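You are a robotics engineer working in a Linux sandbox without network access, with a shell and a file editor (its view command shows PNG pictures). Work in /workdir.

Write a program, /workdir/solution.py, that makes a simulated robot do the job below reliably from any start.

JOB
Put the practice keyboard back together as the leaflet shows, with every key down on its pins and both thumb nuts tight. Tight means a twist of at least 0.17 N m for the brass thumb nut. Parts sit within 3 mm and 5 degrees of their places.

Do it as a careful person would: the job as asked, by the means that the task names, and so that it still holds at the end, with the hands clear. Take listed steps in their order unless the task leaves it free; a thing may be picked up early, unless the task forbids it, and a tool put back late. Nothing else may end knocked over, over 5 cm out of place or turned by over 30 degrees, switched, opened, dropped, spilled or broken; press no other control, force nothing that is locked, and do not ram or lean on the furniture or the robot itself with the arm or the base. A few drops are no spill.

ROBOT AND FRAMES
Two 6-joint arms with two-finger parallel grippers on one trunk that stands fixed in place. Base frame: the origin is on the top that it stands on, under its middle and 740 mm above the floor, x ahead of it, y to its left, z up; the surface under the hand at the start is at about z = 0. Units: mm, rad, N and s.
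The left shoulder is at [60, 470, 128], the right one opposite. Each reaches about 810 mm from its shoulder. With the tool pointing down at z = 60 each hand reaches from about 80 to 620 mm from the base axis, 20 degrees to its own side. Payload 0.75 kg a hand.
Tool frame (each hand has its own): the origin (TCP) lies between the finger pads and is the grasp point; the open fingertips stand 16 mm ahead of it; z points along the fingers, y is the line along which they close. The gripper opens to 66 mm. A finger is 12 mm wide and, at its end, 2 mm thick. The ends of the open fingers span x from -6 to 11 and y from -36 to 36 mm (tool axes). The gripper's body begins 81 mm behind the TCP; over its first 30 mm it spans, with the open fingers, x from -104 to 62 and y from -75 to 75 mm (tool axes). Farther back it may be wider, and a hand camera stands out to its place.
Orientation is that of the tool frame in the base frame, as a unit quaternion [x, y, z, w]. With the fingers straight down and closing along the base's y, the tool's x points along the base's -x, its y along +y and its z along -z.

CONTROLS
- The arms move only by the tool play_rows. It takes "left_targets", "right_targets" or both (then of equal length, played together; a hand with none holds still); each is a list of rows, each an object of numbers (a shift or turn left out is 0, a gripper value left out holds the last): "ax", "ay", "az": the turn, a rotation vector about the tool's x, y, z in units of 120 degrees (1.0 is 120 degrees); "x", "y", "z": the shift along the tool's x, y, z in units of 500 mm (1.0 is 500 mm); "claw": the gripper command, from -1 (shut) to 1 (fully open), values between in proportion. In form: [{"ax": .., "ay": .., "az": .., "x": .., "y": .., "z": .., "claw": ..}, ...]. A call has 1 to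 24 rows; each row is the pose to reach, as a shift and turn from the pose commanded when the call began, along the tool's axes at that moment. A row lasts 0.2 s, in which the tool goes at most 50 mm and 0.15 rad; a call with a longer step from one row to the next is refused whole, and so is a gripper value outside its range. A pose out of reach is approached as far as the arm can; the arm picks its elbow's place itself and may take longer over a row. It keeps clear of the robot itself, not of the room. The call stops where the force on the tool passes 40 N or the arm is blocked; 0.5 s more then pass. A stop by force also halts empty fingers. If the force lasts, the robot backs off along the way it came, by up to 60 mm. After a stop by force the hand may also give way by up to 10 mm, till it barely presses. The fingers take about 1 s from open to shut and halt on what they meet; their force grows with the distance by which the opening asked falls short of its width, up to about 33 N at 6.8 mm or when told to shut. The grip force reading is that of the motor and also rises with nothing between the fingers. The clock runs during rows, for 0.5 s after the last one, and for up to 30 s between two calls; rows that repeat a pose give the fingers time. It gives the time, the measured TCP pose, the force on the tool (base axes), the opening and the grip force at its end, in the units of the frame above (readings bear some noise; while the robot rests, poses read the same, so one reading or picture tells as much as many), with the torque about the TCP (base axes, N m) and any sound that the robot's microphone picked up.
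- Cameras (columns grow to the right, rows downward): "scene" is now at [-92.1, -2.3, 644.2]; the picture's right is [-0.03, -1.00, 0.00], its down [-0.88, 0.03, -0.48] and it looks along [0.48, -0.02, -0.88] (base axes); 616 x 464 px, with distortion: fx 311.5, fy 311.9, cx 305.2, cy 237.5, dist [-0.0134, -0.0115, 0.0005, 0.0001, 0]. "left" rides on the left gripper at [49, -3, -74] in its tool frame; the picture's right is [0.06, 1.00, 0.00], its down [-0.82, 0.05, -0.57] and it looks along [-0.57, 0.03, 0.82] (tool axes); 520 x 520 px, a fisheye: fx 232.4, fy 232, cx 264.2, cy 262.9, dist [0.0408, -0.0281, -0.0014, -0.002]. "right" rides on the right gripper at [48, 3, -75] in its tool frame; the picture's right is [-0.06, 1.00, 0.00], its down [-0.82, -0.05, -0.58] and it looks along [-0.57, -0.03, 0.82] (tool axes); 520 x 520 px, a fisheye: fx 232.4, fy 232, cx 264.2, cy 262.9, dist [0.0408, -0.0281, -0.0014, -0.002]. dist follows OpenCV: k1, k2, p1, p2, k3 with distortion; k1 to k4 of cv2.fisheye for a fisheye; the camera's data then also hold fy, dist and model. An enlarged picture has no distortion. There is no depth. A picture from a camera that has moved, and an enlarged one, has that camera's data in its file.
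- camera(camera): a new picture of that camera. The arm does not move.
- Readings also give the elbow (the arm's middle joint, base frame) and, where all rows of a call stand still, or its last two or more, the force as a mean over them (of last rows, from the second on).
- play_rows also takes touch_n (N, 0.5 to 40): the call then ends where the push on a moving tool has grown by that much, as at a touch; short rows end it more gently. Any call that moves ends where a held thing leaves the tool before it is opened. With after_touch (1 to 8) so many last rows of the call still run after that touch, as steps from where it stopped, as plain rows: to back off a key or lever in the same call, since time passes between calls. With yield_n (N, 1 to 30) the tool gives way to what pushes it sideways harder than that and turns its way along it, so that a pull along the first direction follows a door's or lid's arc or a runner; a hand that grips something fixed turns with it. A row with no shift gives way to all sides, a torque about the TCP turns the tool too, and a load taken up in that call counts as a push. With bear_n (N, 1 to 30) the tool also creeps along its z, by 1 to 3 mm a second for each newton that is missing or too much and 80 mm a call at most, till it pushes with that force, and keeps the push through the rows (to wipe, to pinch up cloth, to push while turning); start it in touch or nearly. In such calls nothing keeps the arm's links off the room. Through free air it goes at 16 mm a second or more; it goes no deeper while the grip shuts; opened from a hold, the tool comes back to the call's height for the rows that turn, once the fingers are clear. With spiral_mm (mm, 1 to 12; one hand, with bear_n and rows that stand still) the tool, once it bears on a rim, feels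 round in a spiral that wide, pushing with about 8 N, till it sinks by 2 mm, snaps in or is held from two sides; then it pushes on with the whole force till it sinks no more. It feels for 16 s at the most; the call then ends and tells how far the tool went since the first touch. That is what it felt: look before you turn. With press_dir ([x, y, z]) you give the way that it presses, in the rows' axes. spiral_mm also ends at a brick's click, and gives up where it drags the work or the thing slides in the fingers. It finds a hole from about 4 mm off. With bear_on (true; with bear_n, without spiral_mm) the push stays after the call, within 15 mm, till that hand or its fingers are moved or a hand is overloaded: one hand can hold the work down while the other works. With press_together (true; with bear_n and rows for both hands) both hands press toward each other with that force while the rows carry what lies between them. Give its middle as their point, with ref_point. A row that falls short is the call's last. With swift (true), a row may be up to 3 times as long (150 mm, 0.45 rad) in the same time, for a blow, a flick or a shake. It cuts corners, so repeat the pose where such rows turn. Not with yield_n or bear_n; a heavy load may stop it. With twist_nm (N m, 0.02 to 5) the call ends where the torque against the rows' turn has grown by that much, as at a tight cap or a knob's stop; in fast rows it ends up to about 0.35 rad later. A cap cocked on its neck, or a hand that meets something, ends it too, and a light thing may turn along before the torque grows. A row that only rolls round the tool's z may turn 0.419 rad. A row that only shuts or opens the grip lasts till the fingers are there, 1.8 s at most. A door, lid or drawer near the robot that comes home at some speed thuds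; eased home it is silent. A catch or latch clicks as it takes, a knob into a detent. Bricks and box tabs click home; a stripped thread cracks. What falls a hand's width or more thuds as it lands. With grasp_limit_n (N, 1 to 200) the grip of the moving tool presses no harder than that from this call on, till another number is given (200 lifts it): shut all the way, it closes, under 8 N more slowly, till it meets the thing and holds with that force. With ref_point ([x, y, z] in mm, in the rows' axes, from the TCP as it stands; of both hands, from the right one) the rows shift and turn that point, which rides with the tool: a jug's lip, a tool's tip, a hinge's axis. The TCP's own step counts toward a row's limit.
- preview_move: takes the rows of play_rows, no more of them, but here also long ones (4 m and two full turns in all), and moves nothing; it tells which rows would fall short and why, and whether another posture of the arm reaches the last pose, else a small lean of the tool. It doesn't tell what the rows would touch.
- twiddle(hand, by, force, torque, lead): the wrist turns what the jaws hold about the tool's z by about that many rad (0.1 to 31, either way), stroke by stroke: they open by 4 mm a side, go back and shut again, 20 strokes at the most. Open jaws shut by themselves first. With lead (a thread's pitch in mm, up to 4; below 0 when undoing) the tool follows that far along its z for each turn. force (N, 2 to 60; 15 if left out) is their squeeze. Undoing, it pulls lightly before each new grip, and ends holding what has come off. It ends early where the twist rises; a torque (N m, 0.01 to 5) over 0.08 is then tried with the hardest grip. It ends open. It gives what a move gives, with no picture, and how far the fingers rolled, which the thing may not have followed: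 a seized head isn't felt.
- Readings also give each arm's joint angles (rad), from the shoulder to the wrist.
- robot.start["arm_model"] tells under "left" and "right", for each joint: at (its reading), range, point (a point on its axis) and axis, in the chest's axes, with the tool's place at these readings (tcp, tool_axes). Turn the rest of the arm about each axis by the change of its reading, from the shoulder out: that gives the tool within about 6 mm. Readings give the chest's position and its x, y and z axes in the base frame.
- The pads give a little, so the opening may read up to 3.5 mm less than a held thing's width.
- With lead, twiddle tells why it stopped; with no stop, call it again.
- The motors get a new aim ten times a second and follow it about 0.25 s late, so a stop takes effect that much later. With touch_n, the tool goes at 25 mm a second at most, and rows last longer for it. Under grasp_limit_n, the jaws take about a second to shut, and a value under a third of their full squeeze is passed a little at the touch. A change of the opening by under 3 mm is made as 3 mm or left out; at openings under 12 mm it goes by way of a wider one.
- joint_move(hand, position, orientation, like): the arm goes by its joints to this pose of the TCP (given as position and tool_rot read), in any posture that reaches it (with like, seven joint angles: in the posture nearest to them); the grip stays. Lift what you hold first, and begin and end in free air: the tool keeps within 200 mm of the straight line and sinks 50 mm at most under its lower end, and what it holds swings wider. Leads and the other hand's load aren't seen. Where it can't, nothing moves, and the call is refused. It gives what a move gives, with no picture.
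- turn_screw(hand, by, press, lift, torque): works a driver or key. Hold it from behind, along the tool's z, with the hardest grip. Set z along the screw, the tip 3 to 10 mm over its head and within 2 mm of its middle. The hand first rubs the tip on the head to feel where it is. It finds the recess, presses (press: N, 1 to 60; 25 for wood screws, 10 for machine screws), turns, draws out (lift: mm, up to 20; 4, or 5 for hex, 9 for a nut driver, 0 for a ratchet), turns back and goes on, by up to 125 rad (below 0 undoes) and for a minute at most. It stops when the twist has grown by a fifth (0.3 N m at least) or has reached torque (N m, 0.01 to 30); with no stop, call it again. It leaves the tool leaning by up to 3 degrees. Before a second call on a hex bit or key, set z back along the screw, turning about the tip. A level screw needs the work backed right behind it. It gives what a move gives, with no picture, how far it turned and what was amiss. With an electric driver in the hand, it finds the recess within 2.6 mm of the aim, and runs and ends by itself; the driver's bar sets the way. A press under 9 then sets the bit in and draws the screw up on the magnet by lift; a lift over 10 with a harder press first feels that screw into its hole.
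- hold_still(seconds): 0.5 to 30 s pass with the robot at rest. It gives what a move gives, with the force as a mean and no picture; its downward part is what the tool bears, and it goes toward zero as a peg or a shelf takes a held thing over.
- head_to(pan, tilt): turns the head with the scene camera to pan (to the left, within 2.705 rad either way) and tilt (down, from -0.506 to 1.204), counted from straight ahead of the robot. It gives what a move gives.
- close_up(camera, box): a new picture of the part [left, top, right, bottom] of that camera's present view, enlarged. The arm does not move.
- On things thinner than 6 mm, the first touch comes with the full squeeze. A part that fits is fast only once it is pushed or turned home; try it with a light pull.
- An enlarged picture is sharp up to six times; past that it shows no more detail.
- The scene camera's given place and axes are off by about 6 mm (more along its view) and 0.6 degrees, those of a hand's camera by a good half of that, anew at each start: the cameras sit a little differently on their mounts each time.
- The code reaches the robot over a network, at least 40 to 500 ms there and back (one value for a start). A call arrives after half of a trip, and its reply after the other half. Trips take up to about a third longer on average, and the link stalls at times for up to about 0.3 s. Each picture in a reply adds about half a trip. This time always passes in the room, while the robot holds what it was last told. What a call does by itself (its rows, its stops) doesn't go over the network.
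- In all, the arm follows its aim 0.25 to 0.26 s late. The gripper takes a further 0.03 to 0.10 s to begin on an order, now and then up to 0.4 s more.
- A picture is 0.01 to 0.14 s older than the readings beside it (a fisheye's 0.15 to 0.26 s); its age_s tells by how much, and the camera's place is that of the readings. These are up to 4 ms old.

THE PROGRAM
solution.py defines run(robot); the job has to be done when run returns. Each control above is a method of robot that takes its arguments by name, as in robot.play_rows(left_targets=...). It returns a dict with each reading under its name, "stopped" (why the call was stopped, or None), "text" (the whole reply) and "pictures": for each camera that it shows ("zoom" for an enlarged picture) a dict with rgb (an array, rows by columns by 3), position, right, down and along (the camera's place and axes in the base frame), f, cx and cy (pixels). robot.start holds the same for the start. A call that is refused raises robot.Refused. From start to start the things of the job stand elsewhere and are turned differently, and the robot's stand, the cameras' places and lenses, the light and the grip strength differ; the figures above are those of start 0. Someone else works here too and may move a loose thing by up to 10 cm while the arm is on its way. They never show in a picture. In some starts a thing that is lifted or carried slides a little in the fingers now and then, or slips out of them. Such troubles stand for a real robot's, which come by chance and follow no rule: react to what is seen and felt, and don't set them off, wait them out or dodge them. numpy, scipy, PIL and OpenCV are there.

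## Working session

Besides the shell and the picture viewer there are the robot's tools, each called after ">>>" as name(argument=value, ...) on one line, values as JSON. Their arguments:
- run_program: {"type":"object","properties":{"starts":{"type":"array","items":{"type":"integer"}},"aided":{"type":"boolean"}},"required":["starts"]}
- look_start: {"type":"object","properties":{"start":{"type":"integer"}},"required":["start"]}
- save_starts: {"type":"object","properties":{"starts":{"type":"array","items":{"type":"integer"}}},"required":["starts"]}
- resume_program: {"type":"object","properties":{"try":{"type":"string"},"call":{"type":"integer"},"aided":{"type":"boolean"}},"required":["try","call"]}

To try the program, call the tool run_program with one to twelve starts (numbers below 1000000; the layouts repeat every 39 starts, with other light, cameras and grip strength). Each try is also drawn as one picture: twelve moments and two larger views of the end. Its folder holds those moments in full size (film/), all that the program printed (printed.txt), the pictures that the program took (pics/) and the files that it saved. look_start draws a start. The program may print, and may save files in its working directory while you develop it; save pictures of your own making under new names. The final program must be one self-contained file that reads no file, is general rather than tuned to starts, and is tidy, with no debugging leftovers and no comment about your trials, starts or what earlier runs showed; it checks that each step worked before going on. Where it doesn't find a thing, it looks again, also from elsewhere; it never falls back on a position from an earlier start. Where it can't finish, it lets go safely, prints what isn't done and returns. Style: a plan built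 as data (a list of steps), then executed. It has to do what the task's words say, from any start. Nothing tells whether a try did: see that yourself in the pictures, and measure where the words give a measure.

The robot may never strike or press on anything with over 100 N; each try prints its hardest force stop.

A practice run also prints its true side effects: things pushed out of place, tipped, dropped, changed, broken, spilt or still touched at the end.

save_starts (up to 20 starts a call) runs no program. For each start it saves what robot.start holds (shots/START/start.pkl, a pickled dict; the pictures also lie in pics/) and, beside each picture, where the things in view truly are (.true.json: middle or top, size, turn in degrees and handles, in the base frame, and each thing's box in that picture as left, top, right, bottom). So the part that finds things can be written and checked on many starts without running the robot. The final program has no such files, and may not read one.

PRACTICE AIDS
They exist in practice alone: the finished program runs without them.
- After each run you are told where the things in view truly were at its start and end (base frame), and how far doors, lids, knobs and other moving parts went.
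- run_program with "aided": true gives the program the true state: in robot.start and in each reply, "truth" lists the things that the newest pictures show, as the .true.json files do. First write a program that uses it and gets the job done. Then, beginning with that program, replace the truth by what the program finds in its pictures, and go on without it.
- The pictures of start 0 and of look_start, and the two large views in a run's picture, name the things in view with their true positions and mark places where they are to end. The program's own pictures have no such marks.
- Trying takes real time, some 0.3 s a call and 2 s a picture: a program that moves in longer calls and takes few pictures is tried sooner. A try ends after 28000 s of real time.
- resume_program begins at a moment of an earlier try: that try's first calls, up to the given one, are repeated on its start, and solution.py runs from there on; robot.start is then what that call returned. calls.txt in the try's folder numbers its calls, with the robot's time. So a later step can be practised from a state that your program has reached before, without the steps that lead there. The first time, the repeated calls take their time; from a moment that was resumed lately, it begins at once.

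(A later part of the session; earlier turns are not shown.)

>>> run_program(starts=[390,394,398,399,401,407,409,416,418,425,426,428])

```text
start 390: the program ran to its end; ended at 2344 s after 1340 calls; force stops 0; side effects: none; picture: runs/041_start390/film.png
truly, at the start (base frame, mm): red-dot piano key middle [431.0, 192.0, 22.0], turned 180.0 degrees; orange-dot piano key middle [543.0, -408.0, 9.0], turned -92.0 degrees; yellow-dot piano key middle [327.0, -332.0, 22.0], turned 0.0 degrees; green-dot piano key middle [480.0, 192.0, 22.0], turned 180.0 degrees; teal-dot piano key middle [336.0, 192.0, 22.0], turned 180.0 degrees; blue-dot piano key middle [379.0, -332.0, 22.0], turned 0.0 degrees; purple-dot piano key middle [392.0, 192.0, 22.0], turned 180.0 degrees; pink-dot piano key middle [433.0, -332.0, 22.0], turned 0.0 degrees; black piano key middle [290.0, 167.0, 24.0], turned 180.0 degrees; black piano key middle [247.0, 167.0, 24.0], turned 180.0 degrees; black piano key middle [204.0, 167.0, 24.0], turned 180.0 degrees; black piano key middle [282.0, -307.0, 24.0], turned 0.0 degrees; black piano key middle [237.0, -307.0, 24.0], turned 0.0 degrees; cheek block middle [533.0, 255.0, 17.0], turned 177.0 degrees; cheek block middle [425.0, -478.0, 25.0], turned -90.0 degrees; front slat middle [185.0, -70.0, 21.0], turned -90.0 degrees
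truly, at the end (base frame, mm): red-dot piano key middle [385.0, 13.0, 54.0], turned -91.0 degrees; orange-dot piano key middle [386.0, -10.0, 54.0], turned -91.0 degrees; yellow-dot piano key middle [385.0, -33.0, 54.0], turned -90.0 degrees; green-dot piano key middle [384.0, -57.0, 54.0], turned -91.0 degrees; teal-dot piano key middle [386.0, -80.0, 54.0], turned -91.0 degrees; blue-dot piano key middle [386.0, -104.0, 54.0], turned -90.0 degrees; purple-dot piano key middle [384.0, -127.0, 54.0], turned -91.0 degrees; pink-dot piano key middle [385.0, -150.0, 54.0], turned -90.0 degrees; black piano key middle [411.0, -118.0, 56.0], turned -90.0 degrees; black piano key middle [410.0, -66.0, 56.0], turned -90.0 degrees; black piano key middle [410.0, -93.0, 56.0], turned -90.0 degrees; black piano key middle [409.0, 4.0, 56.0], turned -90.0 degrees; black piano key middle [410.0, -24.0, 56.0], turned -90.0 degrees; cheek block middle [337.0, 39.0, 45.0], turned -90.0 degrees; cheek block middle [335.0, -175.0, 45.0], turned -90.0 degrees; front slat middle [267.0, -68.0, 41.0], turned 90.0 degrees
seating the white key G: a pose is out of the reach of the left arm
The keyboard is together and both thumb nuts are tight.

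start 394: the program ran to its end; ended at 1789 s after 1029 calls; force stops 0; side effects: none; picture: runs/041_start394/film.png
truly, at the start (base frame, mm): red-dot piano key middle [431.0, 292.0, 22.0], turned 180.0 degrees; orange-dot piano key middle [485.0, -232.0, 22.0], turned 0.0 degrees; yellow-dot piano key middle [327.0, -232.0, 22.0], turned 0.0 degrees; green-dot piano key middle [480.0, 292.0, 22.0], turned 180.0 degrees; teal-dot piano key middle [336.0, 292.0, 22.0], turned 180.0 degrees; blue-dot piano key middle [379.0, -232.0, 22.0], turned 0.0 degrees; purple-dot piano key middle [392.0, 292.0, 22.0], turned 180.0 degrees; pink-dot piano key middle [433.0, -232.0, 22.0], turned 0.0 degrees; black piano key middle [290.0, 267.0, 24.0], turned 180.0 degrees; black piano key middle [247.0, 267.0, 24.0], turned 180.0 degrees; black piano key middle [143.0, 257.0, 22.0], turned -115.0 degrees; black piano key middle [282.0, -207.0, 24.0], turned 0.0 degrees; black piano key middle [237.0, -207.0, 24.0], turned 0.0 degrees; cheek block middle [517.0, 484.0, 11.0], turned 90.0 degrees; cheek block middle [425.0, -378.0, 25.0], turned -90.0 degrees; front slat middle [185.0, 30.0, 21.0], turned -90.0 degrees
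truly, at the end (base frame, mm): red-dot piano key middle [385.0, 112.0, 54.0], turned -90.0 degrees; orange-dot piano key middle [385.0, 88.0, 54.0], turned -90.0 degrees; yellow-dot piano key middle [384.0, 65.0, 54.0], turned -90.0 degrees; green-dot piano key middle [386.0, 41.0, 54.0], turned -90.0 degrees; teal-dot piano key middle [386.0, 17.0, 54.0], turned -90.0 degrees; blue-dot piano key middle [385.0, -5.0, 54.0], turned -90.0 degrees; purple-dot piano key middle [385.0, -29.0, 54.0], turned -90.0 degrees; pink-dot piano key middle [385.0, -53.0, 54.0], turned -91.0 degrees; black piano key middle [410.0, 74.0, 56.0], turned -90.0 degrees; black piano key middle [410.0, 102.0, 56.0], turned -90.0 degrees; black piano key middle [411.0, 33.0, 56.0], turned -90.0 degrees; black piano key middle [409.0, -21.0, 56.0], turned -90.0 degrees; black piano key middle [409.0, 6.0, 56.0], turned -90.0 degrees; cheek block middle [335.0, -78.0, 45.0], turned 90.0 degrees; cheek block middle [335.0, 137.0, 45.0], turned 90.0 degrees; front slat middle [266.0, 29.0, 41.0], turned -90.0 degrees
The keyboard is together and both thumb nuts are tight.

start 398: the program ran to its end; ended at 2199 s after 1125 calls; force stops 0; side effects: none; picture: runs/041_start398/film.png
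truly, at the start (base frame, mm): red-dot piano key middle [431.0, 242.0, 22.0], turned 180.0 degrees; orange-dot piano key middle [485.0, -282.0, 22.0], turned 0.0 degrees; yellow-dot piano key middle [327.0, -282.0, 22.0], turned 0.0 degrees; green-dot piano key middle [480.0, 242.0, 22.0], turned 180.0 degrees; teal-dot piano key middle [336.0, 242.0, 22.0], turned 180.0 degrees; blue-dot piano key middle [379.0, -282.0, 22.0], turned 0.0 degrees; purple-dot piano key middle [392.0, 242.0, 22.0], turned 180.0 degrees; pink-dot piano key middle [433.0, -282.0, 22.0], turned 0.0 degrees; black piano key middle [290.0, 217.0, 24.0], turned 180.0 degrees; black piano key middle [247.0, 217.0, 24.0], turned 180.0 degrees; black piano key middle [130.0, 184.0, 21.0], turned 114.0 degrees; black piano key middle [282.0, -257.0, 24.0], turned 0.0 degrees; black piano key middle [237.0, -257.0, 24.0], turned 0.0 degrees; cheek block middle [425.0, 388.0, 25.0], turned -90.0 degrees; cheek block middle [425.0, -428.0, 25.0], turned -90.0 degrees; front slat middle [185.0, -20.0, 21.0], turned -90.0 degrees
truly, at the end (base frame, mm): red-dot piano key middle [385.0, 62.0, 54.0], turned -90.0 degrees; orange-dot piano key middle [385.0, 38.0, 54.0], turned -90.0 degrees; yellow-dot piano key middle [385.0, 15.0, 54.0], turned -90.0 degrees; green-dot piano key middle [385.0, -8.0, 54.0], turned -89.0 degrees; teal-dot piano key middle [386.0, -32.0, 54.0], turned -90.0 degrees; blue-dot piano key middle [385.0, -55.0, 54.0], turned -90.0 degrees; purple-dot piano key middle [384.0, -79.0, 54.0], turned -90.0 degrees; pink-dot piano key middle [385.0, -103.0, 54.0], turned -90.0 degrees; black piano key middle [410.0, 24.0, 56.0], turned -90.0 degrees; black piano key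 middle [410.0, 53.0, 56.0], turned -90.0 degrees; black piano key middle [410.0, -71.0, 56.0], turned -90.0 degrees; black piano key middle [409.0, -16.0, 56.0], turned -90.0 degrees; black piano key middle [410.0, -43.0, 56.0], turned -90.0 degrees; cheek block middle [335.0, 88.0, 45.0], turned 90.0 degrees; cheek block middle [336.0, -127.0, 45.0], turned 90.0 degrees; front slat middle [266.0, -19.0, 41.0], turned -90.0 degrees
seating the white key F: the left arm was stopped: stopped in row 4 (left hand): the held thing left the tool; the commanded pose is now the measured one
The keyboard is together and both thumb nuts are tight.

start 399: the program ran to its end; ended at 1864 s after 1046 calls; force stops 0; side effects: none; picture: runs/041_start399/film.png
truly, at the start (base frame, mm): red-dot piano key middle [431.0, 242.0, 22.0], turned 180.0 degrees; orange-dot piano key middle [478.0, -269.0, 22.0], turned 180.0 degrees; yellow-dot piano key middle [327.0, -282.0, 22.0], turned 0.0 degrees; green-dot piano key middle [480.0, 242.0, 22.0], turned 180.0 degrees; teal-dot piano key middle [336.0, 242.0, 22.0], turned 180.0 degrees; blue-dot piano key middle [379.0, -282.0, 22.0], turned 0.0 degrees; purple-dot piano key middle [392.0, 242.0, 22.0], turned 180.0 degrees; pink-dot piano key middle [433.0, -282.0, 22.0], turned 0.0 degrees; black piano key middle [290.0, 217.0, 24.0], turned 180.0 degrees; black piano key middle [247.0, 217.0, 24.0], turned 180.0 degrees; black piano key middle [138.0, 190.0, 21.0], turned 140.0 degrees; black piano key middle [282.0, -257.0, 24.0], turned 0.0 degrees; black piano key middle [237.0, -257.0, 24.0], turned 0.0 degrees; cheek block middle [425.0, 388.0, 25.0], turned -90.0 degrees; cheek block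 middle [425.0, -428.0, 25.0], turned -90.0 degrees; front slat middle [171.0, -241.0, 21.0], turned 100.0 degrees
truly, at the end (base frame, mm): red-dot piano key middle [385.0, 63.0, 54.0], turned -89.0 degrees; orange-dot piano key middle [385.0, 38.0, 54.0], turned -90.0 degrees; yellow-dot piano key middle [384.0, 15.0, 54.0], turned -90.0 degrees; green-dot piano key middle [386.0, -8.0, 54.0], turned -90.0 degrees; teal-dot piano key middle [386.0, -32.0, 54.0], turned -90.0 degrees; blue-dot piano key middle [385.0, -55.0, 54.0], turned -90.0 degrees; purple-dot piano key middle [385.0, -78.0, 54.0], turned -90.0 degrees; pink-dot piano key middle [385.0, -102.0, 54.0], turned -89.0 degrees; black piano key middle [411.0, 24.0, 56.0], turned -90.0 degrees; black piano key middle [410.0, 53.0, 56.0], turned -90.0 degrees; black piano key middle [410.0, -70.0, 56.0], turned -90.0 degrees; black piano key middle [409.0, -43.0, 56.0], turned -90.0 degrees; black piano key middle [409.0, -17.0, 56.0], turned -90.0 degrees; cheek block middle [335.0, 86.0, 45.0], turned 90.0 degrees; cheek block middle [335.0, -128.0, 45.0], turned -90.0 degrees; front slat middle [267.0, -21.0, 41.0], turned -90.0 degrees
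The keyboard is together and both thumb nuts are tight.

start 401: the program ran to its end; ended at 1855 s after 1060 calls; force stops 0; side effects: none; picture: runs/041_start401/film.png
truly, at the start (base frame, mm): red-dot piano key middle [431.0, 292.0, 22.0], turned 180.0 degrees; orange-dot piano key middle [485.0, -232.0, 22.0], turned 0.0 degrees; yellow-dot piano key middle [327.0, -232.0, 22.0], turned 0.0 degrees; green-dot piano key middle [480.0, 292.0, 22.0], turned 180.0 degrees; teal-dot piano key middle [336.0, 292.0, 22.0], turned 180.0 degrees; blue-dot piano key middle [379.0, -232.0, 22.0], turned 0.0 degrees; purple-dot piano key middle [392.0, 292.0, 22.0], turned 180.0 degrees; pink-dot piano key middle [433.0, -232.0, 22.0], turned 0.0 degrees; black piano key middle [290.0, 267.0, 24.0], turned 180.0 degrees; black piano key middle [247.0, 267.0, 24.0], turned 180.0 degrees; black piano key middle [28.0, 227.0, 16.0], turned -170.0 degrees; black piano key middle [282.0, -207.0, 24.0], turned 0.0 degrees; black piano key middle [237.0, -207.0, 24.0], turned 0.0 degrees; cheek block middle [420.0, 477.0, 24.0], turned 169.0 degrees; cheek block middle [425.0, -378.0, 25.0], turned -90.0 degrees; front slat middle [185.0, 30.0, 21.0], turned -90.0 degrees
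truly, at the end (base frame, mm): red-dot piano key middle [385.0, 112.0, 54.0], turned -90.0 degrees; orange-dot piano key middle [385.0, 89.0, 54.0], turned -90.0 degrees; yellow-dot piano key middle [386.0, 65.0, 54.0], turned -90.0 degrees; green-dot piano key middle [387.0, 42.0, 54.0], turned -90.0 degrees; teal-dot piano key middle [387.0, 18.0, 54.0], turned -90.0 degrees; blue-dot piano key middle [384.0, -6.0, 54.0], turned -90.0 degrees; purple-dot piano key middle [386.0, -29.0, 54.0], turned -90.0 degrees; pink-dot piano key middle [385.0, -52.0, 54.0], turned -89.0 degrees; black piano key middle [411.0, 33.0, 56.0], turned -90.0 degrees; black piano key middle [410.0, 102.0, 56.0], turned -90.0 degrees; black piano key middle [410.0, 74.0, 56.0], turned -90.0 degrees; black piano key middle [411.0, 6.0, 56.0], turned -90.0 degrees; black piano key middle [410.0, -21.0, 56.0], turned -90.0 degrees; cheek block middle [335.0, 137.0, 45.0], turned -90.0 degrees; cheek block middle [337.0, -78.0, 45.0], turned 90.0 degrees; front slat middle [267.0, 30.0, 41.0], turned 90.0 degrees
The keyboard is together and both thumb nuts are tight.

start 407: the program ran to its end; ended at 1841 s after 1065 calls; force stops 0; side effects: none; picture: runs/041_start407/film.png
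truly, at the start (base frame, mm): red-dot piano key middle [431.0, 292.0, 22.0], turned 180.0 degrees; orange-dot piano key middle [485.0, -232.0, 22.0], turned 0.0 degrees; yellow-dot piano key middle [327.0, -232.0, 22.0], turned 0.0 degrees; green-dot piano key middle [480.0, 292.0, 22.0], turned 180.0 degrees; teal-dot piano key middle [336.0, 292.0, 22.0], turned 180.0 degrees; blue-dot piano key middle [525.0, -355.0, 14.0], turned 1.0 degrees; purple-dot piano key middle [392.0, 292.0, 22.0], turned 180.0 degrees; pink-dot piano key middle [433.0, -232.0, 22.0], turned 0.0 degrees; black piano key middle [290.0, 267.0, 24.0], turned 180.0 degrees; black piano key middle [247.0, 267.0, 24.0], turned 180.0 degrees; black piano key middle [148.0, 255.0, 21.0], turned 154.0 degrees; black piano key middle [282.0, -207.0, 24.0], turned 0.0 degrees; black piano key middle [237.0, -207.0, 24.0], turned 0.0 degrees; cheek block middle [464.0, 448.0, 25.0], turned -68.0 degrees; cheek block middle [425.0, -378.0, 25.0], turned -90.0 degrees; front slat middle [185.0, 30.0, 21.0], turned -90.0 degrees
truly, at the end (base frame, mm): red-dot piano key middle [385.0, 111.0, 54.0], turned -91.0 degrees; orange-dot piano key middle [385.0, 87.0, 54.0], turned -91.0 degrees; yellow-dot piano key middle [385.0, 64.0, 54.0], turned -91.0 degrees; green-dot piano key middle [386.0, 41.0, 54.0], turned -90.0 degrees; teal-dot piano key middle [385.0, 17.0, 54.0], turned -91.0 degrees; blue-dot piano key middle [383.0, -6.0, 54.0], turned -91.0 degrees; purple-dot piano key middle [382.0, -30.0, 54.0], turned -91.0 degrees; pink-dot piano key middle [383.0, -53.0, 54.0], turned -91.0 degrees; black piano key middle [409.0, 73.0, 56.0], turned -91.0 degrees; black piano key middle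 [410.0, 102.0, 56.0], turned -91.0 degrees; black piano key middle [408.0, -22.0, 56.0], turned -91.0 degrees; black piano key middle [409.0, 31.0, 56.0], turned -91.0 degrees; black piano key middle [409.0, 5.0, 56.0], turned -91.0 degrees; cheek block middle [336.0, 137.0, 45.0], turned 89.0 degrees; cheek block middle [334.0, -78.0, 45.0], turned 89.0 degrees; front slat middle [266.0, 31.0, 41.0], turned 89.0 degrees
The keyboard is together and both thumb nuts are tight.

start 409: the program ran to its end; ended at 2068 s after 1146 calls; force stops 0; side effects: none; picture: runs/041_start409/film.png
truly, at the start (base frame, mm): red-dot piano key middle [431.0, 242.0, 22.0], turned 180.0 degrees; orange-dot piano key middle [485.0, -282.0, 22.0], turned 0.0 degrees; yellow-dot piano key middle [327.0, -282.0, 22.0], turned 0.0 degrees; green-dot piano key middle [480.0, 242.0, 22.0], turned 180.0 degrees; teal-dot piano key middle [336.0, 242.0, 22.0], turned 180.0 degrees; blue-dot piano key middle [379.0, -282.0, 22.0], turned 0.0 degrees; purple-dot piano key middle [392.0, 242.0, 22.0], turned 180.0 degrees; pink-dot piano key middle [433.0, -282.0, 22.0], turned 0.0 degrees; black piano key middle [290.0, 217.0, 24.0], turned 180.0 degrees; black piano key middle [247.0, 217.0, 24.0], turned 180.0 degrees; black piano key middle [132.0, 224.0, 21.0], turned 44.0 degrees; black piano key middle [282.0, -257.0, 24.0], turned 0.0 degrees; black piano key middle [237.0, -257.0, 24.0], turned 0.0 degrees; cheek block middle [465.0, 398.0, 25.0], turned 82.0 degrees; cheek block middle [548.0, -405.0, 11.0], turned 171.0 degrees; front slat middle [185.0, -20.0, 21.0], turned -90.0 degrees
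truly, at the end (base frame, mm): red-dot piano key middle [385.0, 62.0, 54.0], turned -90.0 degrees; orange-dot piano key middle [385.0, 39.0, 54.0], turned -90.0 degrees; yellow-dot piano key middle [385.0, 15.0, 54.0], turned -90.0 degrees; green-dot piano key middle [386.0, -8.0, 54.0], turned -90.0 degrees; teal-dot piano key middle [386.0, -31.0, 54.0], turned -90.0 degrees; blue-dot piano key middle [384.0, -55.0, 54.0], turned -91.0 degrees; purple-dot piano key middle [384.0, -79.0, 54.0], turned -91.0 degrees; pink-dot piano key middle [384.0, -103.0, 54.0], turned -91.0 degrees; black piano key middle [409.0, 24.0, 56.0], turned -90.0 degrees; black piano key middle [411.0, 52.0, 56.0], turned -90.0 degrees; black piano key middle [408.0, -71.0, 56.0], turned -91.0 degrees; black piano key middle [409.0, -44.0, 56.0], turned -90.0 degrees; black piano key middle [410.0, -17.0, 56.0], turned -90.0 degrees; cheek block middle [336.0, 88.0, 45.0], turned -90.0 degrees; cheek block middle [334.0, -127.0, 45.0], turned 89.0 degrees; front slat middle [266.0, -20.0, 41.0], turned 89.0 degrees
seating the white key B: the white key B stuck on the way down
The keyboard is together and both thumb nuts are tight.

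start 416: the program ran to its end; ended at 5023 s after 2379 calls; force stops 0; side effects: none; picture: runs/041_start416/film.png
truly, at the start (base frame, mm): red-dot piano key middle [431.0, 242.0, 22.0], turned 180.0 degrees; orange-dot piano key middle [485.0, -282.0, 22.0], turned 0.0 degrees; yellow-dot piano key middle [327.0, -282.0, 22.0], turned 0.0 degrees; green-dot piano key middle [480.0, 242.0, 22.0], turned 180.0 degrees; teal-dot piano key middle [336.0, 242.0, 22.0], turned 180.0 degrees; blue-dot piano key middle [379.0, -282.0, 22.0], turned 0.0 degrees; purple-dot piano key middle [392.0, 242.0, 22.0], turned 180.0 degrees; pink-dot piano key middle [433.0, -282.0, 22.0], turned 0.0 degrees; black piano key middle [290.0, 217.0, 24.0], turned 180.0 degrees; black piano key middle [247.0, 217.0, 24.0], turned 180.0 degrees; black piano key middle [111.0, 181.0, 20.0], turned -101.0 degrees; black piano key middle [282.0, -257.0, 24.0], turned 0.0 degrees; black piano key middle [225.0, -318.0, 24.0], turned 6.0 degrees; cheek block middle [547.0, 376.0, 11.0], turned 159.0 degrees; cheek block middle [425.0, -428.0, 25.0], turned -90.0 degrees; front slat middle [143.0, -197.0, 20.0], turned -2.0 degrees
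truly, at the end (base frame, mm): red-dot piano key middle [385.0, 62.0, 54.0], turned -89.0 degrees; orange-dot piano key middle [386.0, 39.0, 54.0], turned -90.0 degrees; yellow-dot piano key middle [385.0, 16.0, 54.0], turned -90.0 degrees; green-dot piano key middle [386.0, -8.0, 54.0], turned -90.0 degrees; teal-dot piano key middle [386.0, -31.0, 54.0], turned -90.0 degrees; blue-dot piano key middle [385.0, -55.0, 54.0], turned -90.0 degrees; purple-dot piano key middle [385.0, -79.0, 54.0], turned -90.0 degrees; pink-dot piano key middle [385.0, -103.0, 54.0], turned -90.0 degrees; black piano key middle [410.0, 25.0, 56.0], turned -90.0 degrees; black piano key middle [409.0, 53.0, 56.0], turned -90.0 degrees; black piano key middle [410.0, -71.0, 56.0], turned -90.0 degrees; black piano key middle [410.0, -17.0, 56.0], turned -90.0 degrees; black piano key middle [410.0, -43.0, 56.0], turned -90.0 degrees; cheek block middle [336.0, -127.0, 45.0], turned -90.0 degrees; cheek block middle [335.0, 87.0, 45.0], turned -89.0 degrees; front slat middle [267.0, -21.0, 41.0], turned -90.0 degrees
seating the right thumb nut: the right arm was stopped: stopped in row 11 (right hand): the held thing left the tool; the commanded pose is now the measured one
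seating the right thumb nut: the thumb nut was not got hold of
seating the right thumb nut: the thumb nut was not got hold of
seating the right thumb nut: the thumb nut was not got hold of
seating the right thumb nut: the thumb nut was not got hold of
seating the right thumb nut: the thumb nut was not got hold of
seating the right thumb nut: the thumb nut was not got hold of
seating the right thumb nut: the thumb nut was not got hold of
seating the right thumb nut: the thumb nut was not got hold of
seating the right thumb nut: the thumb nut was not got hold of
Not done: seating the right thumb nut; tightening the left thumb nut; tightening the right thumb nut

start 418: the program ran to its end; ended at 2038 s after 1085 calls; force stops 0; side effects: none; picture: runs/041_start418/film.png
truly, at the start (base frame, mm): red-dot piano key middle [431.0, 342.0, 22.0], turned 180.0 degrees; orange-dot piano key middle [485.0, -182.0, 22.0], turned 0.0 degrees; yellow-dot piano key middle [327.0, -182.0, 22.0], turned 0.0 degrees; green-dot piano key middle [480.0, 342.0, 22.0], turned 180.0 degrees; teal-dot piano key middle [336.0, 342.0, 22.0], turned 180.0 degrees; blue-dot piano key middle [379.0, -182.0, 22.0], turned 0.0 degrees; purple-dot piano key middle [392.0, 342.0, 22.0], turned 180.0 degrees; pink-dot piano key middle [433.0, -182.0, 22.0], turned 0.0 degrees; black piano key middle [290.0, 317.0, 24.0], turned 180.0 degrees; black piano key middle [247.0, 317.0, 24.0], turned 180.0 degrees; black piano key middle [45.0, 197.0, 16.0], turned 155.0 degrees; black piano key middle [282.0, -157.0, 24.0], turned 0.0 degrees; black piano key middle [237.0, -157.0, 24.0], turned 0.0 degrees; cheek block middle [425.0, 488.0, 25.0], turned -90.0 degrees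; cheek block middle [500.0, -325.0, 25.0], turned -94.0 degrees; front slat middle [185.0, 80.0, 21.0], turned -90.0 degrees
truly, at the end (base frame, mm): red-dot piano key middle [387.0, 161.0, 54.0], turned -90.0 degrees; orange-dot piano key middle [388.0, 137.0, 54.0], turned -90.0 degrees; yellow-dot piano key middle [387.0, 114.0, 54.0], turned -90.0 degrees; green-dot piano key middle [387.0, 91.0, 54.0], turned -90.0 degrees; teal-dot piano key middle [388.0, 67.0, 54.0], turned -90.0 degrees; blue-dot piano key middle [388.0, 43.0, 54.0], turned -90.0 degrees; purple-dot piano key middle [386.0, 20.0, 54.0], turned -90.0 degrees; pink-dot piano key middle [388.0, -3.0, 54.0], turned -90.0 degrees; black piano key middle [412.0, 83.0, 56.0], turned -90.0 degrees; black piano key middle [412.0, 152.0, 56.0], turned -91.0 degrees; black piano key middle [411.0, 124.0, 56.0], turned -90.0 degrees; black piano key middle [412.0, 29.0, 56.0], turned -90.0 degrees; black piano key middle [412.0, 55.0, 56.0], turned -90.0 degrees; cheek block middle [338.0, 187.0, 45.0], turned -90.0 degrees; cheek block middle [338.0, -28.0, 45.0], turned 90.0 degrees; front slat middle [268.0, 80.0, 41.0], turned 90.0 degrees
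seating the black key F sharp: the left arm was stopped: stopped in row 8 (left hand): the held thing left the tool; the commanded pose is now the measured one
The keyboard is together and both thumb nuts are tight.

start 425: the program ran to its end; ended at 1637 s after 983 calls; force stops 0; side effects: none; picture: runs/041_start425/film.png
truly, at the start (base frame, mm): red-dot piano key middle [431.0, 242.0, 22.0], turned 180.0 degrees; orange-dot piano key middle [485.0, -282.0, 22.0], turned 0.0 degrees; yellow-dot piano key middle [327.0, -282.0, 22.0], turned 0.0 degrees; green-dot piano key middle [480.0, 242.0, 22.0], turned 180.0 degrees; teal-dot piano key middle [336.0, 242.0, 22.0], turned 180.0 degrees; blue-dot piano key middle [379.0, -282.0, 22.0], turned 0.0 degrees; purple-dot piano key middle [392.0, 242.0, 22.0], turned 180.0 degrees; pink-dot piano key middle [433.0, -282.0, 22.0], turned 0.0 degrees; black piano key middle [290.0, 217.0, 24.0], turned 180.0 degrees; black piano key middle [247.0, 217.0, 24.0], turned 180.0 degrees; black piano key middle [204.0, 217.0, 24.0], turned 180.0 degrees; black piano key middle [282.0, -257.0, 24.0], turned 0.0 degrees; black piano key middle [237.0, -257.0, 24.0], turned 0.0 degrees; cheek block middle [425.0, 388.0, 25.0], turned -90.0 degrees; cheek block middle [425.0, -428.0, 25.0], turned -90.0 degrees; front slat middle [97.0, -78.0, 13.0], turned -89.0 degrees
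truly, at the end (base frame, mm): red-dot piano key middle [385.0, 64.0, 54.0], turned -89.0 degrees; orange-dot piano key middle [386.0, 40.0, 54.0], turned -90.0 degrees; yellow-dot piano key middle [385.0, 17.0, 54.0], turned -90.0 degrees; green-dot piano key middle [386.0, -6.0, 54.0], turned -90.0 degrees; teal-dot piano key middle [386.0, -31.0, 54.0], turned -90.0 degrees; blue-dot piano key middle [385.0, -54.0, 54.0], turned -90.0 degrees; purple-dot piano key middle [385.0, -77.0, 54.0], turned -90.0 degrees; pink-dot piano key middle [385.0, -101.0, 54.0], turned -90.0 degrees; black piano key middle [409.0, -70.0, 56.0], turned -90.0 degrees; black piano key middle [410.0, 26.0, 56.0], turned -90.0 degrees; black piano key middle [411.0, 54.0, 56.0], turned -90.0 degrees; black piano key middle [410.0, -43.0, 56.0], turned -90.0 degrees; black piano key middle [410.0, -15.0, 56.0], turned -90.0 degrees; cheek block middle [335.0, 89.0, 45.0], turned -90.0 degrees; cheek block middle [336.0, -126.0, 45.0], turned 90.0 degrees; front slat middle [267.0, -19.0, 41.0], turned 90.0 degrees
The keyboard is together and both thumb nuts are tight.

start 426: the program ran to its end; ended at 2180 s after 1130 calls; force stops 0; side effects: none; picture: runs/041_start426/film.png
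truly, at the start (base frame, mm): red-dot piano key middle [431.0, 342.0, 22.0], turned 180.0 degrees; orange-dot piano key middle [485.0, -182.0, 22.0], turned 0.0 degrees; yellow-dot piano key middle [327.0, -182.0, 22.0], turned 0.0 degrees; green-dot piano key middle [480.0, 342.0, 22.0], turned 180.0 degrees; teal-dot piano key middle [336.0, 342.0, 22.0], turned 180.0 degrees; blue-dot piano key middle [379.0, -182.0, 22.0], turned 0.0 degrees; purple-dot piano key middle [392.0, 342.0, 22.0], turned 180.0 degrees; pink-dot piano key middle [433.0, -182.0, 22.0], turned 0.0 degrees; black piano key middle [290.0, 317.0, 24.0], turned 180.0 degrees; black piano key middle [247.0, 317.0, 24.0], turned 180.0 degrees; black piano key middle [35.0, 251.0, 16.0], turned 24.0 degrees; black piano key middle [282.0, -157.0, 24.0], turned 0.0 degrees; black piano key middle [237.0, -157.0, 24.0], turned 0.0 degrees; cheek block middle [440.0, 525.0, 24.0], turned -33.0 degrees; cheek block middle [527.0, -340.0, 24.0], turned 64.0 degrees; front slat middle [185.0, 80.0, 21.0], turned -90.0 degrees
truly, at the end (base frame, mm): red-dot piano key middle [384.0, 162.0, 54.0], turned -89.0 degrees; orange-dot piano key middle [385.0, 139.0, 54.0], turned -90.0 degrees; yellow-dot piano key middle [385.0, 116.0, 54.0], turned -90.0 degrees; green-dot piano key middle [386.0, 92.0, 54.0], turned -90.0 degrees; teal-dot piano key middle [386.0, 68.0, 54.0], turned -90.0 degrees; blue-dot piano key middle [385.0, 45.0, 54.0], turned -90.0 degrees; purple-dot piano key middle [384.0, 22.0, 54.0], turned -90.0 degrees; pink-dot piano key middle [385.0, -2.0, 54.0], turned -90.0 degrees; black piano key middle [410.0, 83.0, 56.0], turned -90.0 degrees; black piano key middle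 [410.0, 125.0, 56.0], turned -90.0 degrees; black piano key middle [410.0, 153.0, 56.0], turned -90.0 degrees; black piano key middle [409.0, 56.0, 56.0], turned -90.0 degrees; black piano key middle [411.0, 29.0, 56.0], turned -90.0 degrees; cheek block middle [335.0, 187.0, 45.0], turned 90.0 degrees; cheek block middle [336.0, -27.0, 45.0], turned 90.0 degrees; front slat middle [267.0, 81.0, 41.0], turned 90.0 degrees
seating the white key top C: the right arm was stopped: stopped in row 17 (right hand): the held thing left the tool; the commanded pose is now the measured one
seating the right cheek: the right arm was stopped: stopped in row 6 (right hand): the held thing left the tool; the commanded pose is now the measured one
The keyboard is together and both thumb nuts are tight.

start 428: the program ran to its end; ended at 1706 s after 1035 calls; force stops 0; side effects: none; picture: runs/041_start428/film.png
truly, at the start (base frame, mm): red-dot piano key middle [515.0, 388.0, 22.0], turned 0.0 degrees; orange-dot piano key middle [485.0, -232.0, 22.0], turned 0.0 degrees; yellow-dot piano key middle [327.0, -232.0, 22.0], turned 0.0 degrees; green-dot piano key middle [480.0, 292.0, 22.0], turned 180.0 degrees; teal-dot piano key middle [336.0, 292.0, 22.0], turned 180.0 degrees; blue-dot piano key middle [379.0, -232.0, 22.0], turned 0.0 degrees; purple-dot piano key middle [392.0, 292.0, 22.0], turned 180.0 degrees; pink-dot piano key middle [433.0, -232.0, 22.0], turned 0.0 degrees; black piano key middle [290.0, 267.0, 24.0], turned 180.0 degrees; black piano key middle [247.0, 267.0, 24.0], turned 180.0 degrees; black piano key middle [143.0, 253.0, 21.0], turned 148.0 degrees; black piano key middle [282.0, -207.0, 24.0], turned 0.0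 degrees; black piano key middle [237.0, -207.0, 24.0], turned 0.0 degrees; cheek block middle [425.0, 438.0, 25.0], turned -90.0 degrees; cheek block middle [425.0, -378.0, 25.0], turned -90.0 degrees; front slat middle [223.0, 32.0, 21.0], turned 85.0 degrees
truly, at the end (base frame, mm): red-dot piano key middle [385.0, 112.0, 54.0], turned -89.0 degrees; orange-dot piano key middle [385.0, 88.0, 54.0], turned -90.0 degrees; yellow-dot piano key middle [384.0, 65.0, 54.0], turned -90.0 degrees; green-dot piano key middle [386.0, 41.0, 54.0], turned -90.0 degrees; teal-dot piano key middle [386.0, 18.0, 54.0], turned -90.0 degrees; blue-dot piano key middle [385.0, -6.0, 54.0], turned -90.0 degrees; purple-dot piano key middle [385.0, -29.0, 54.0], turned -90.0 degrees; pink-dot piano key middle [384.0, -52.0, 54.0], turned -90.0 degrees; black piano key middle [410.0, 73.0, 56.0], turned -90.0 degrees; black piano key middle [410.0, 102.0, 56.0], turned -90.0 degrees; black piano key middle [410.0, 32.0, 56.0], turned -90.0 degrees; black piano key middle [410.0, -21.0, 56.0], turned -90.0 degrees; black piano key middle [409.0, 6.0, 56.0], turned -90.0 degrees; cheek block middle [335.0, 137.0, 45.0], turned 90.0 degrees; cheek block middle [335.0, -78.0, 45.0], turned -90.0 degrees; front slat middle [267.0, 30.0, 41.0], turned 90.0 degrees
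The keyboard is together and both thumb nuts are tight.
```

```bash
cd /workdir; cp solution.py solution_final_041.py; R=runs/041_start416; ls $R/film; ls $R/pics/*.png | wc -l; awk '$1>=850 && $1<=1120 {printf "%s:%s:%s ", $1, $2, substr($4,1,4)}' $R/calls.txt; echo; ls $R/pics | grep png | sort -n | awk -F_ '$1>=880 && $1<=1200' | tr '\n' ' '
```

```text
00_0s.png
01_2708s.png
02_3392s.png
03_3740s.png
04_4020s.png
05_4239s.png
06_4466s.png
07_4607s.png
08_4732s.png
09_4816s.png
10_4934s.png
11_5023s.png
1253
850:1477.8:play 851:1477.9:came 852:1479.4:play 853:1481.6:play 854:1483.4:play 855:1483.5:came 856:1485.2:play 857:1486.8:play 858:1488.1:play 859:1489.7:play 860:1492.8:play 861:1494.0:play 862:1497.6:play 863:1498.6:head 864:1498.7:came 865:1498.8:clos 866:1499.0:clos 867:1499.1:clos 868:1499.2:clos 869:1499.3:clos 870:1499.4:clos 871:1522.7:play 872:1524.5:play 873:1524.6:came 874:1529.9:play 875:1531.0:head 876:1531.1:came 877:1531.2:clos 878:1531.3:clos 879:1531.5:clos 880:1531.6:clos 881:1531.7:clos 882:1531.8:clos 883:1553.9:play 884:1555.1:play 885:1555.2:came 886:1559.5:play 887:1560.6:head 888:1560.7:came 889:1560.8:clos 890:1560.9:clos 891:1561.0:clos 892:1561.2:clos 893:1561.3:clos 894:1561.4:clos 895:1585.3:play 896:1586.5:play 897:1586.6:came 898:1592.0:play 899:1593.0:head 900:1593.1:came 901:1593.3:clos 902:1593.4:clos 903:1593.5:clos 904:1593.6:clos 905:1593.8:clos 906:1593.9:clos 907:1615.7:play 908:1616.9:play 909:1617.0:came 910:1622.3:play 911:1623.4:head 912:1623.5:came 913:1623.6:clos 914:1623.8:clos 915:1623.9:clos 916:1624.0:clos 917:1624.1:clos 918:1624.2:clos 919:1645.7:play 920:1646.9:play 921:1647.0:came 922:1651.4:play 923:1652.5:head 924:1652.5:came 925:1652.7:clos 926:1652.8:clos 927:1652.9:clos 928:1653.0:clos 929:1653.1:clos 930:1653.2:clos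 931:1673.9:play 932:1675.0:play 933:1675.1:came 934:1679.5:play 935:1680.6:head 936:1680.7:came 937:1680.8:clos 938:1680.9:clos 939:1681.0:clos 940:1681.1:clos 941:1681.2:clos 942:1681.4:clos 943:1702.6:play 944:1703.8:play 945:1703.8:came 946:1709.2:play 947:1710.3:head 948:1710.4:came 949:1710.5:clos 950:1710.6:clos 951:1710.8:clos 952:1710.9:clos 953:1711.0:clos 954:1711.1:clos 955:1731.3:play 956:1732.5:play 957:1732.5:came 958:1736.9:play 959:1738.0:head 960:1738.1:came 961:1738.2:clos 962:1738.3:clos 963:1738.4:clos 964:1738.5:clos 965:1738.7:clos 966:1738.8:clos 967:1759.0:play 968:1760.1:play 969:1760.2:came 970:1764.6:play 971:1765.6:head 972:1765.7:came 973:1765.8:clos 974:1766.0:clos 975:1766.1:clos 976:1766.2:clos 977:1766.3:clos 978:1766.4:clos 979:1786.2:play 980:1787.4:play 981:1787.5:came 982:1792.8:play 983:1793.9:head 984:1794.0:came 985:1794.1:clos 986:1794.2:clos 987:1794.3:clos 988:1794.4:clos 989:1794.5:clos 990:1794.7:clos 991:1812.8:play 992:1813.8:play 993:1815.0:play 994:1815.1:came 995:1819.4:play 996:1820.5:head 997:1820.5:came 998:1820.7:clos 999:1820.8:clos 1000:1820.9:clos 1001:1821.0:clos 1002:1821.2:clos 1003:1821.3:clos 1004:1840.2:play 1005:1841.4:play 1006:1841.4:came 1007:1846.8:play 1008:1847.8:head 1009:1847.9:came 1010:1848.0:clos 1011:1848.2:clos 1012:1848.3:clos 1013:1848.4:clos 1014:1848.5:clos 1015:1848.6:clos 1016:1866.8:play 1017:1868.0:play 1018:1868.1:came 1019:1872.4:play 1020:1873.5:head 1021:1873.6:came 1022:1873.7:clos 1023:1873.8:clos 1024:1873.9:clos 1025:1874.0:clos 1026:1874.2:clos 1027:1874.3:clos 1028:1891.9:play 1029:1893.0:play 1030:1893.1:came 1031:1898.5:play 1032:1899.6:head 1033:1899.7:came 1034:1899.8:clos 1035:1899.9:clos 1036:1900.0:clos 1037:1900.2:clos 1038:1900.3:clos 1039:1900.4:clos 1040:1919.4:play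 1041:1920.6:play 1042:1920.7:came 1043:1925.0:play 1044:1926.1:head 1045:1926.2:came 1046:1926.3:clos 1047:1926.4:clos 1048:1926.5:clos 1049:1926.7:clos 1050:1926.8:clos 1051:1926.9:clos 1052:1945.9:play 1053:1947.1:play 1054:1947.2:came 1055:1951.5:play 1056:1952.6:head 1057:1952.6:came 1058:1952.8:clos 1059:1952.9:clos 1060:1953.0:clos 1061:1953.1:clos 1062:1953.2:clos 1063:1953.3:clos 1064:1974.0:play 1065:1975.2:play 1066:1975.2:came 1067:1980.6:play 1068:1981.7:head 1069:1981.8:came 1070:1981.9:clos 1071:1982.0:clos 1072:1982.1:clos 1073:1982.2:clos 1074:1982.4:clos 1075:1982.5:clos 1076:2001.7:play 1077:2002.8:play 1078:2002.9:came 1079:2007.3:play 1080:2008.3:head 1081:2008.4:came 1082:2008.5:clos 1083:2008.7:clos 1084:2008.8:clos 1085:2008.9:clos 1086:2009.0:clos 1087:2009.1:clos 1088:2028.4:play 1089:2029.5:play 1090:2029.6:came 1091:2034.0:play 1092:2035.0:head 1093:2035.1:came 1094:2035.2:clos 1095:2035.3:clos 1096:2035.5:clos 1097:2035.6:clos 1098:2035.7:clos 1099:2035.8:clos 1100:2056.5:play 1101:2057.7:play 1102:2057.8:came 1103:2063.1:play 1104:2064.2:head 1105:2064.3:came 1106:2064.4:clos 1107:2064.5:clos 1108:2064.6:clos 1109:2064.8:clos 1110:2064.9:clos 1111:2065.0:clos 1112:2085.2:play 1113:2086.4:play 1114:2086.5:came 1115:2091.8:play 1116:2092.9:head 1117:2093.0:came 1118:2093.1:clos 1119:2093.2:clos 1120:2093.4:clos 
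880_right.png 883_scene.png 884_zoom.png 885_zoom.png 886_zoom.png 887_zoom.png 888_zoom.png 889_zoom.png 892_right.png 895_scene.png 896_zoom.png 897_zoom.png 898_zoom.png 899_zoom.png 900_zoom.png 901_zoom.png 904_right.png 907_right.png 911_right.png 920_scene.png 921_zoom.png 922_zoom.png 923_zoom.png 924_zoom.png 925_zoom.png 926_zoom.png 929_right.png 932_scene.png 933_zoom.png 934_zoom.png 935_zoom.png 936_zoom.png 937_zoom.png 938_zoom.png 941_right.png 944_scene.png 945_zoom.png 946_zoom.png 947_zoom.png 948_zoom.png 949_zoom.png 950_zoom.png 953_right.png 956_scene.png 957_zoom.png 958_zoom.png 959_zoom.png 960_zoom.png 961_zoom.png 962_zoom.png 965_right.png 968_scene.png 969_zoom.png 970_zoom.png 971_zoom.png 972_zoom.png 973_zoom.png 974_zoom.png 977_right.png 980_scene.png 981_zoom.png 982_zoom.png 983_zoom.png 984_zoom.png 985_zoom.png 986_zoom.png 989_right.png 992_scene.png 993_zoom.png 994_zoom.png 995_zoom.png 996_zoom.png 997_zoom.png 998_zoom.png 1001_right.png 1004_scene.png 1005_zoom.png 1006_zoom.png 1007_zoom.png 1008_zoom.png 1009_zoom.png 1010_zoom.png 1013_right.png 1016_scene.png 1017_zoom.png 1018_zoom.png 1019_zoom.png 1020_zoom.png 1021_zoom.png 1022_zoom.png 1025_right.png 1028_scene.png 1029_zoom.png 1030_zoom.png 1031_zoom.png 1032_zoom.png 1033_zoom.png 1034_zoom.png 1037_right.png 1040_scene.png 1041_zoom.png 1042_zoom.png 1043_zoom.png 1044_zoom.png 1045_zoom.png 1046_zoom.png 1050_right.png 1053_scene.png 1054_zoom.png 1055_zoom.png 1056_zoom.png 1057_zoom.png 1058_zoom.png 1059_zoom.png 1062_right.png 1065_scene.png 1066_zoom.png 1067_zoom.png 1068_zoom.png 1069_zoom.png 1070_zoom.png 1071_zoom.png 1074_right.png 1077_scene.png 1078_zoom.png 1079_zoom.png 1080_zoom.png 1081_zoom.png 1082_zoom.png 1083_zoom.png 1086_right.png 1089_scene.png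 1090_zoom.png 1091_zoom.png 1092_zoom.png 1093_zoom.png 1094_zoom.png 1095_zoom.png 1098_right.png 1101_scene.png 1102_zoom.png 1103_zoom.png 1104_zoom.png 1105_zoom.png 1106_zoom.png 1107_zoom.png 1110_right.png 1113_scene.png 1114_zoom.png 1115_zoom.png 1116_zoom.png 1117_zoom.png 1118_zoom.png 1119_zoom.png 1122_right.png 1125_scene.png 1126_zoom.png 1127_zoom.png 1128_zoom.png 1129_zoom.png 1130_zoom.png 1131_zoom.png 1134_right.png 1137_scene.png 1138_zoom.png 1139_zoom.png 1140_zoom.png 1141_zoom.png 1142_zoom.png 1143_zoom.png 1146_right.png 1149_scene.png 1150_zoom.png 1151_zoom.png 1152_zoom.png 1153_zoom.png 1154_zoom.png 1155_zoom.png 1158_right.png 1161_scene.png 1162_zoom.png 1163_zoom.png 1164_zoom.png 1165_zoom.png 1166_zoom.png 1167_zoom.png 1170_right.png 1173_scene.png 1174_zoom.png 1175_zoom.png 1176_zoom.png 1177_zoom.png 1178_zoom.png 1179_zoom.png 1182_right.png 1185_scene.png 1186_zoom.png 1187_zoom.png 1188_zoom.png 1189_zoom.png 1190_zoom.png 1191_zoom.png 1194_right.png 1197_scene.png 1198_zoom.png 1199_zoom.png 1200_zoom.png 
```

View /workdir/runs/041_start416/film.png

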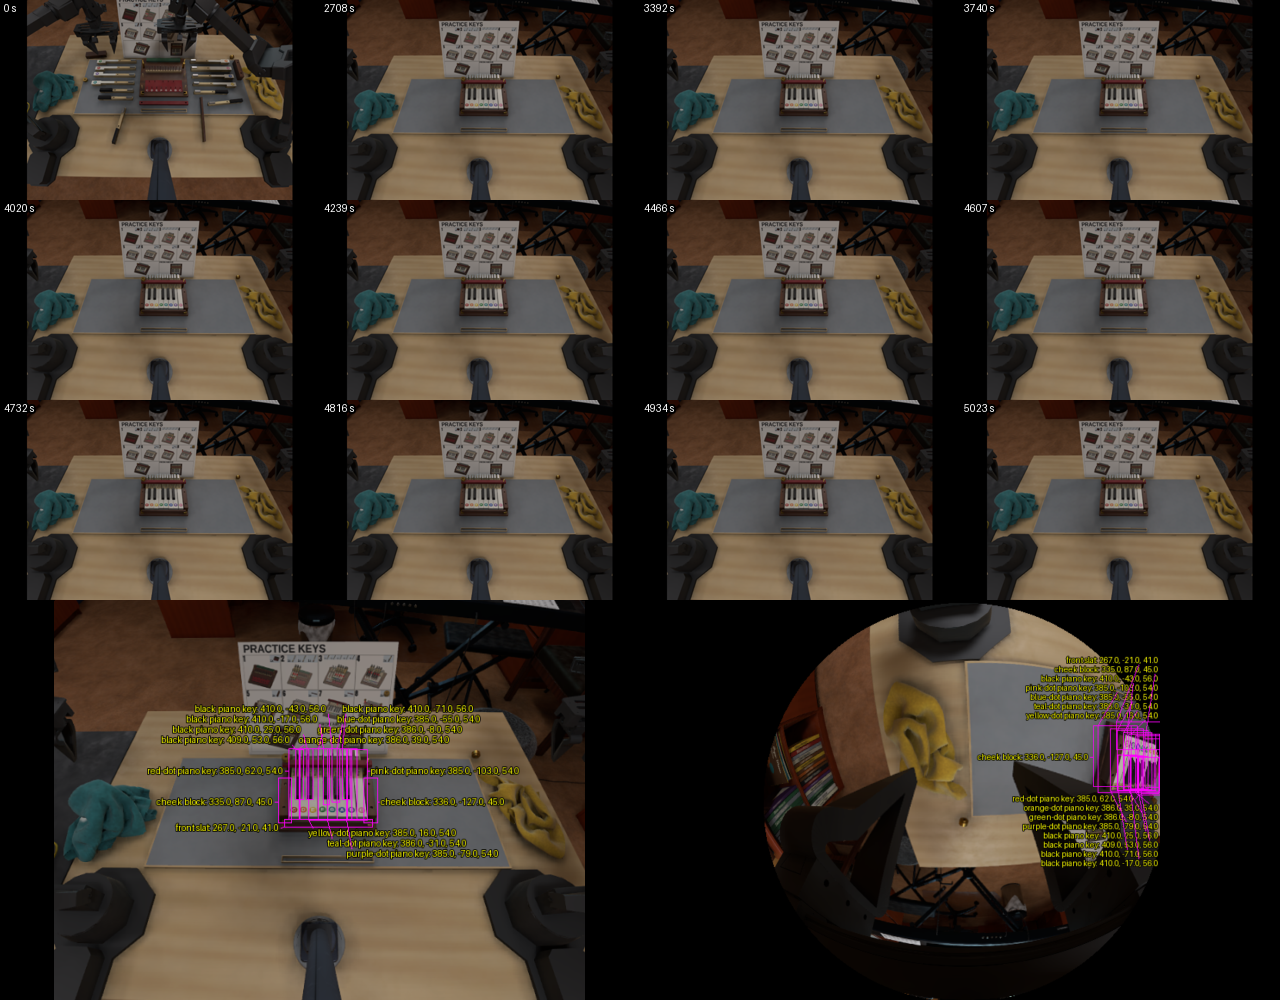

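```bash
cd /workdir; python - <<'EOF'
from PIL import Image, ImageDraw
R='runs/041_start416/pics/'
names=['880_right','892_right','904_right','907_right','911_right','929_right','941_right','953_right']
im=Image.new('RGB',(1560,1040+0))
for i,n in enumerate(names[:1]+names[3:8]):
    p=Image.open(R+n+'.png').convert('RGB'); im.paste(p,(520*(i%3),520*(i//3))); ImageDraw.Draw(im).text((520*(i%3)+4,520*(i//3)+4),n,fill=(255,255,0))
im.save('pics/tmp.png')
im=Image.new('RGB',(1560,780))
for i in range(6):
    p=Image.open(R+f'{921+i}_zoom.png').convert('RGB').resize((520,390)); im.paste(p,(520*(i%3),390*(i//3)))
im.save('pics/tmp2.png')
EOF
awk '$1>=815 && $1<=865 {printf "%s:%s:%s ", $1, $2, substr($4,1,4)}' runs/041_start416/calls.txt; ls runs/041_start416/pics | grep png | sort -n | awk -F_ '$1>=850 && $1<=920' | tr '\n' ' '
```

```text
815:1402.2:clos 816:1404.1:play 817:1406.1:play 818:1407.5:play 819:1407.5:came 820:1408.0:clos 821:1413.7:play 822:1417.9:play 823:1419.1:play 824:1419.2:came 825:1423.6:play 826:1424.7:head 827:1424.7:came 828:1424.9:clos 829:1425.0:clos 830:1425.1:clos 831:1425.2:clos 832:1425.4:clos 833:1425.5:clos 834:1447.2:play 835:1448.4:play 836:1448.5:came 837:1452.1:play 838:1453.2:head 839:1453.2:came 840:1453.4:clos 841:1453.5:clos 842:1453.6:clos 843:1453.8:clos 844:1453.9:clos 845:1454.0:clos 846:1473.4:play 847:1474.6:play 848:1474.6:came 849:1476.7:play 850:1477.8:play 851:1477.9:came 852:1479.4:play 853:1481.6:play 854:1483.4:play 855:1483.5:came 856:1485.2:play 857:1486.8:play 858:1488.1:play 859:1489.7:play 860:1492.8:play 861:1494.0:play 862:1497.6:play 863:1498.6:head 864:1498.7:came 865:1498.8:clos 850_zoom.png 853_left.png 854_zoom.png 867_left.png 868_zoom.png 870_left.png 871_zoom.png 875_left.png 876_zoom.png 880_right.png 883_scene.png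 884_zoom.png 885_zoom.png 886_zoom.png 887_zoom.png 888_zoom.png 889_zoom.png 892_right.png 895_scene.png 896_zoom.png 897_zoom.png 898_zoom.png 899_zoom.png 900_zoom.png 901_zoom.png 904_right.png 907_right.png 911_right.png 920_scene.png 
```

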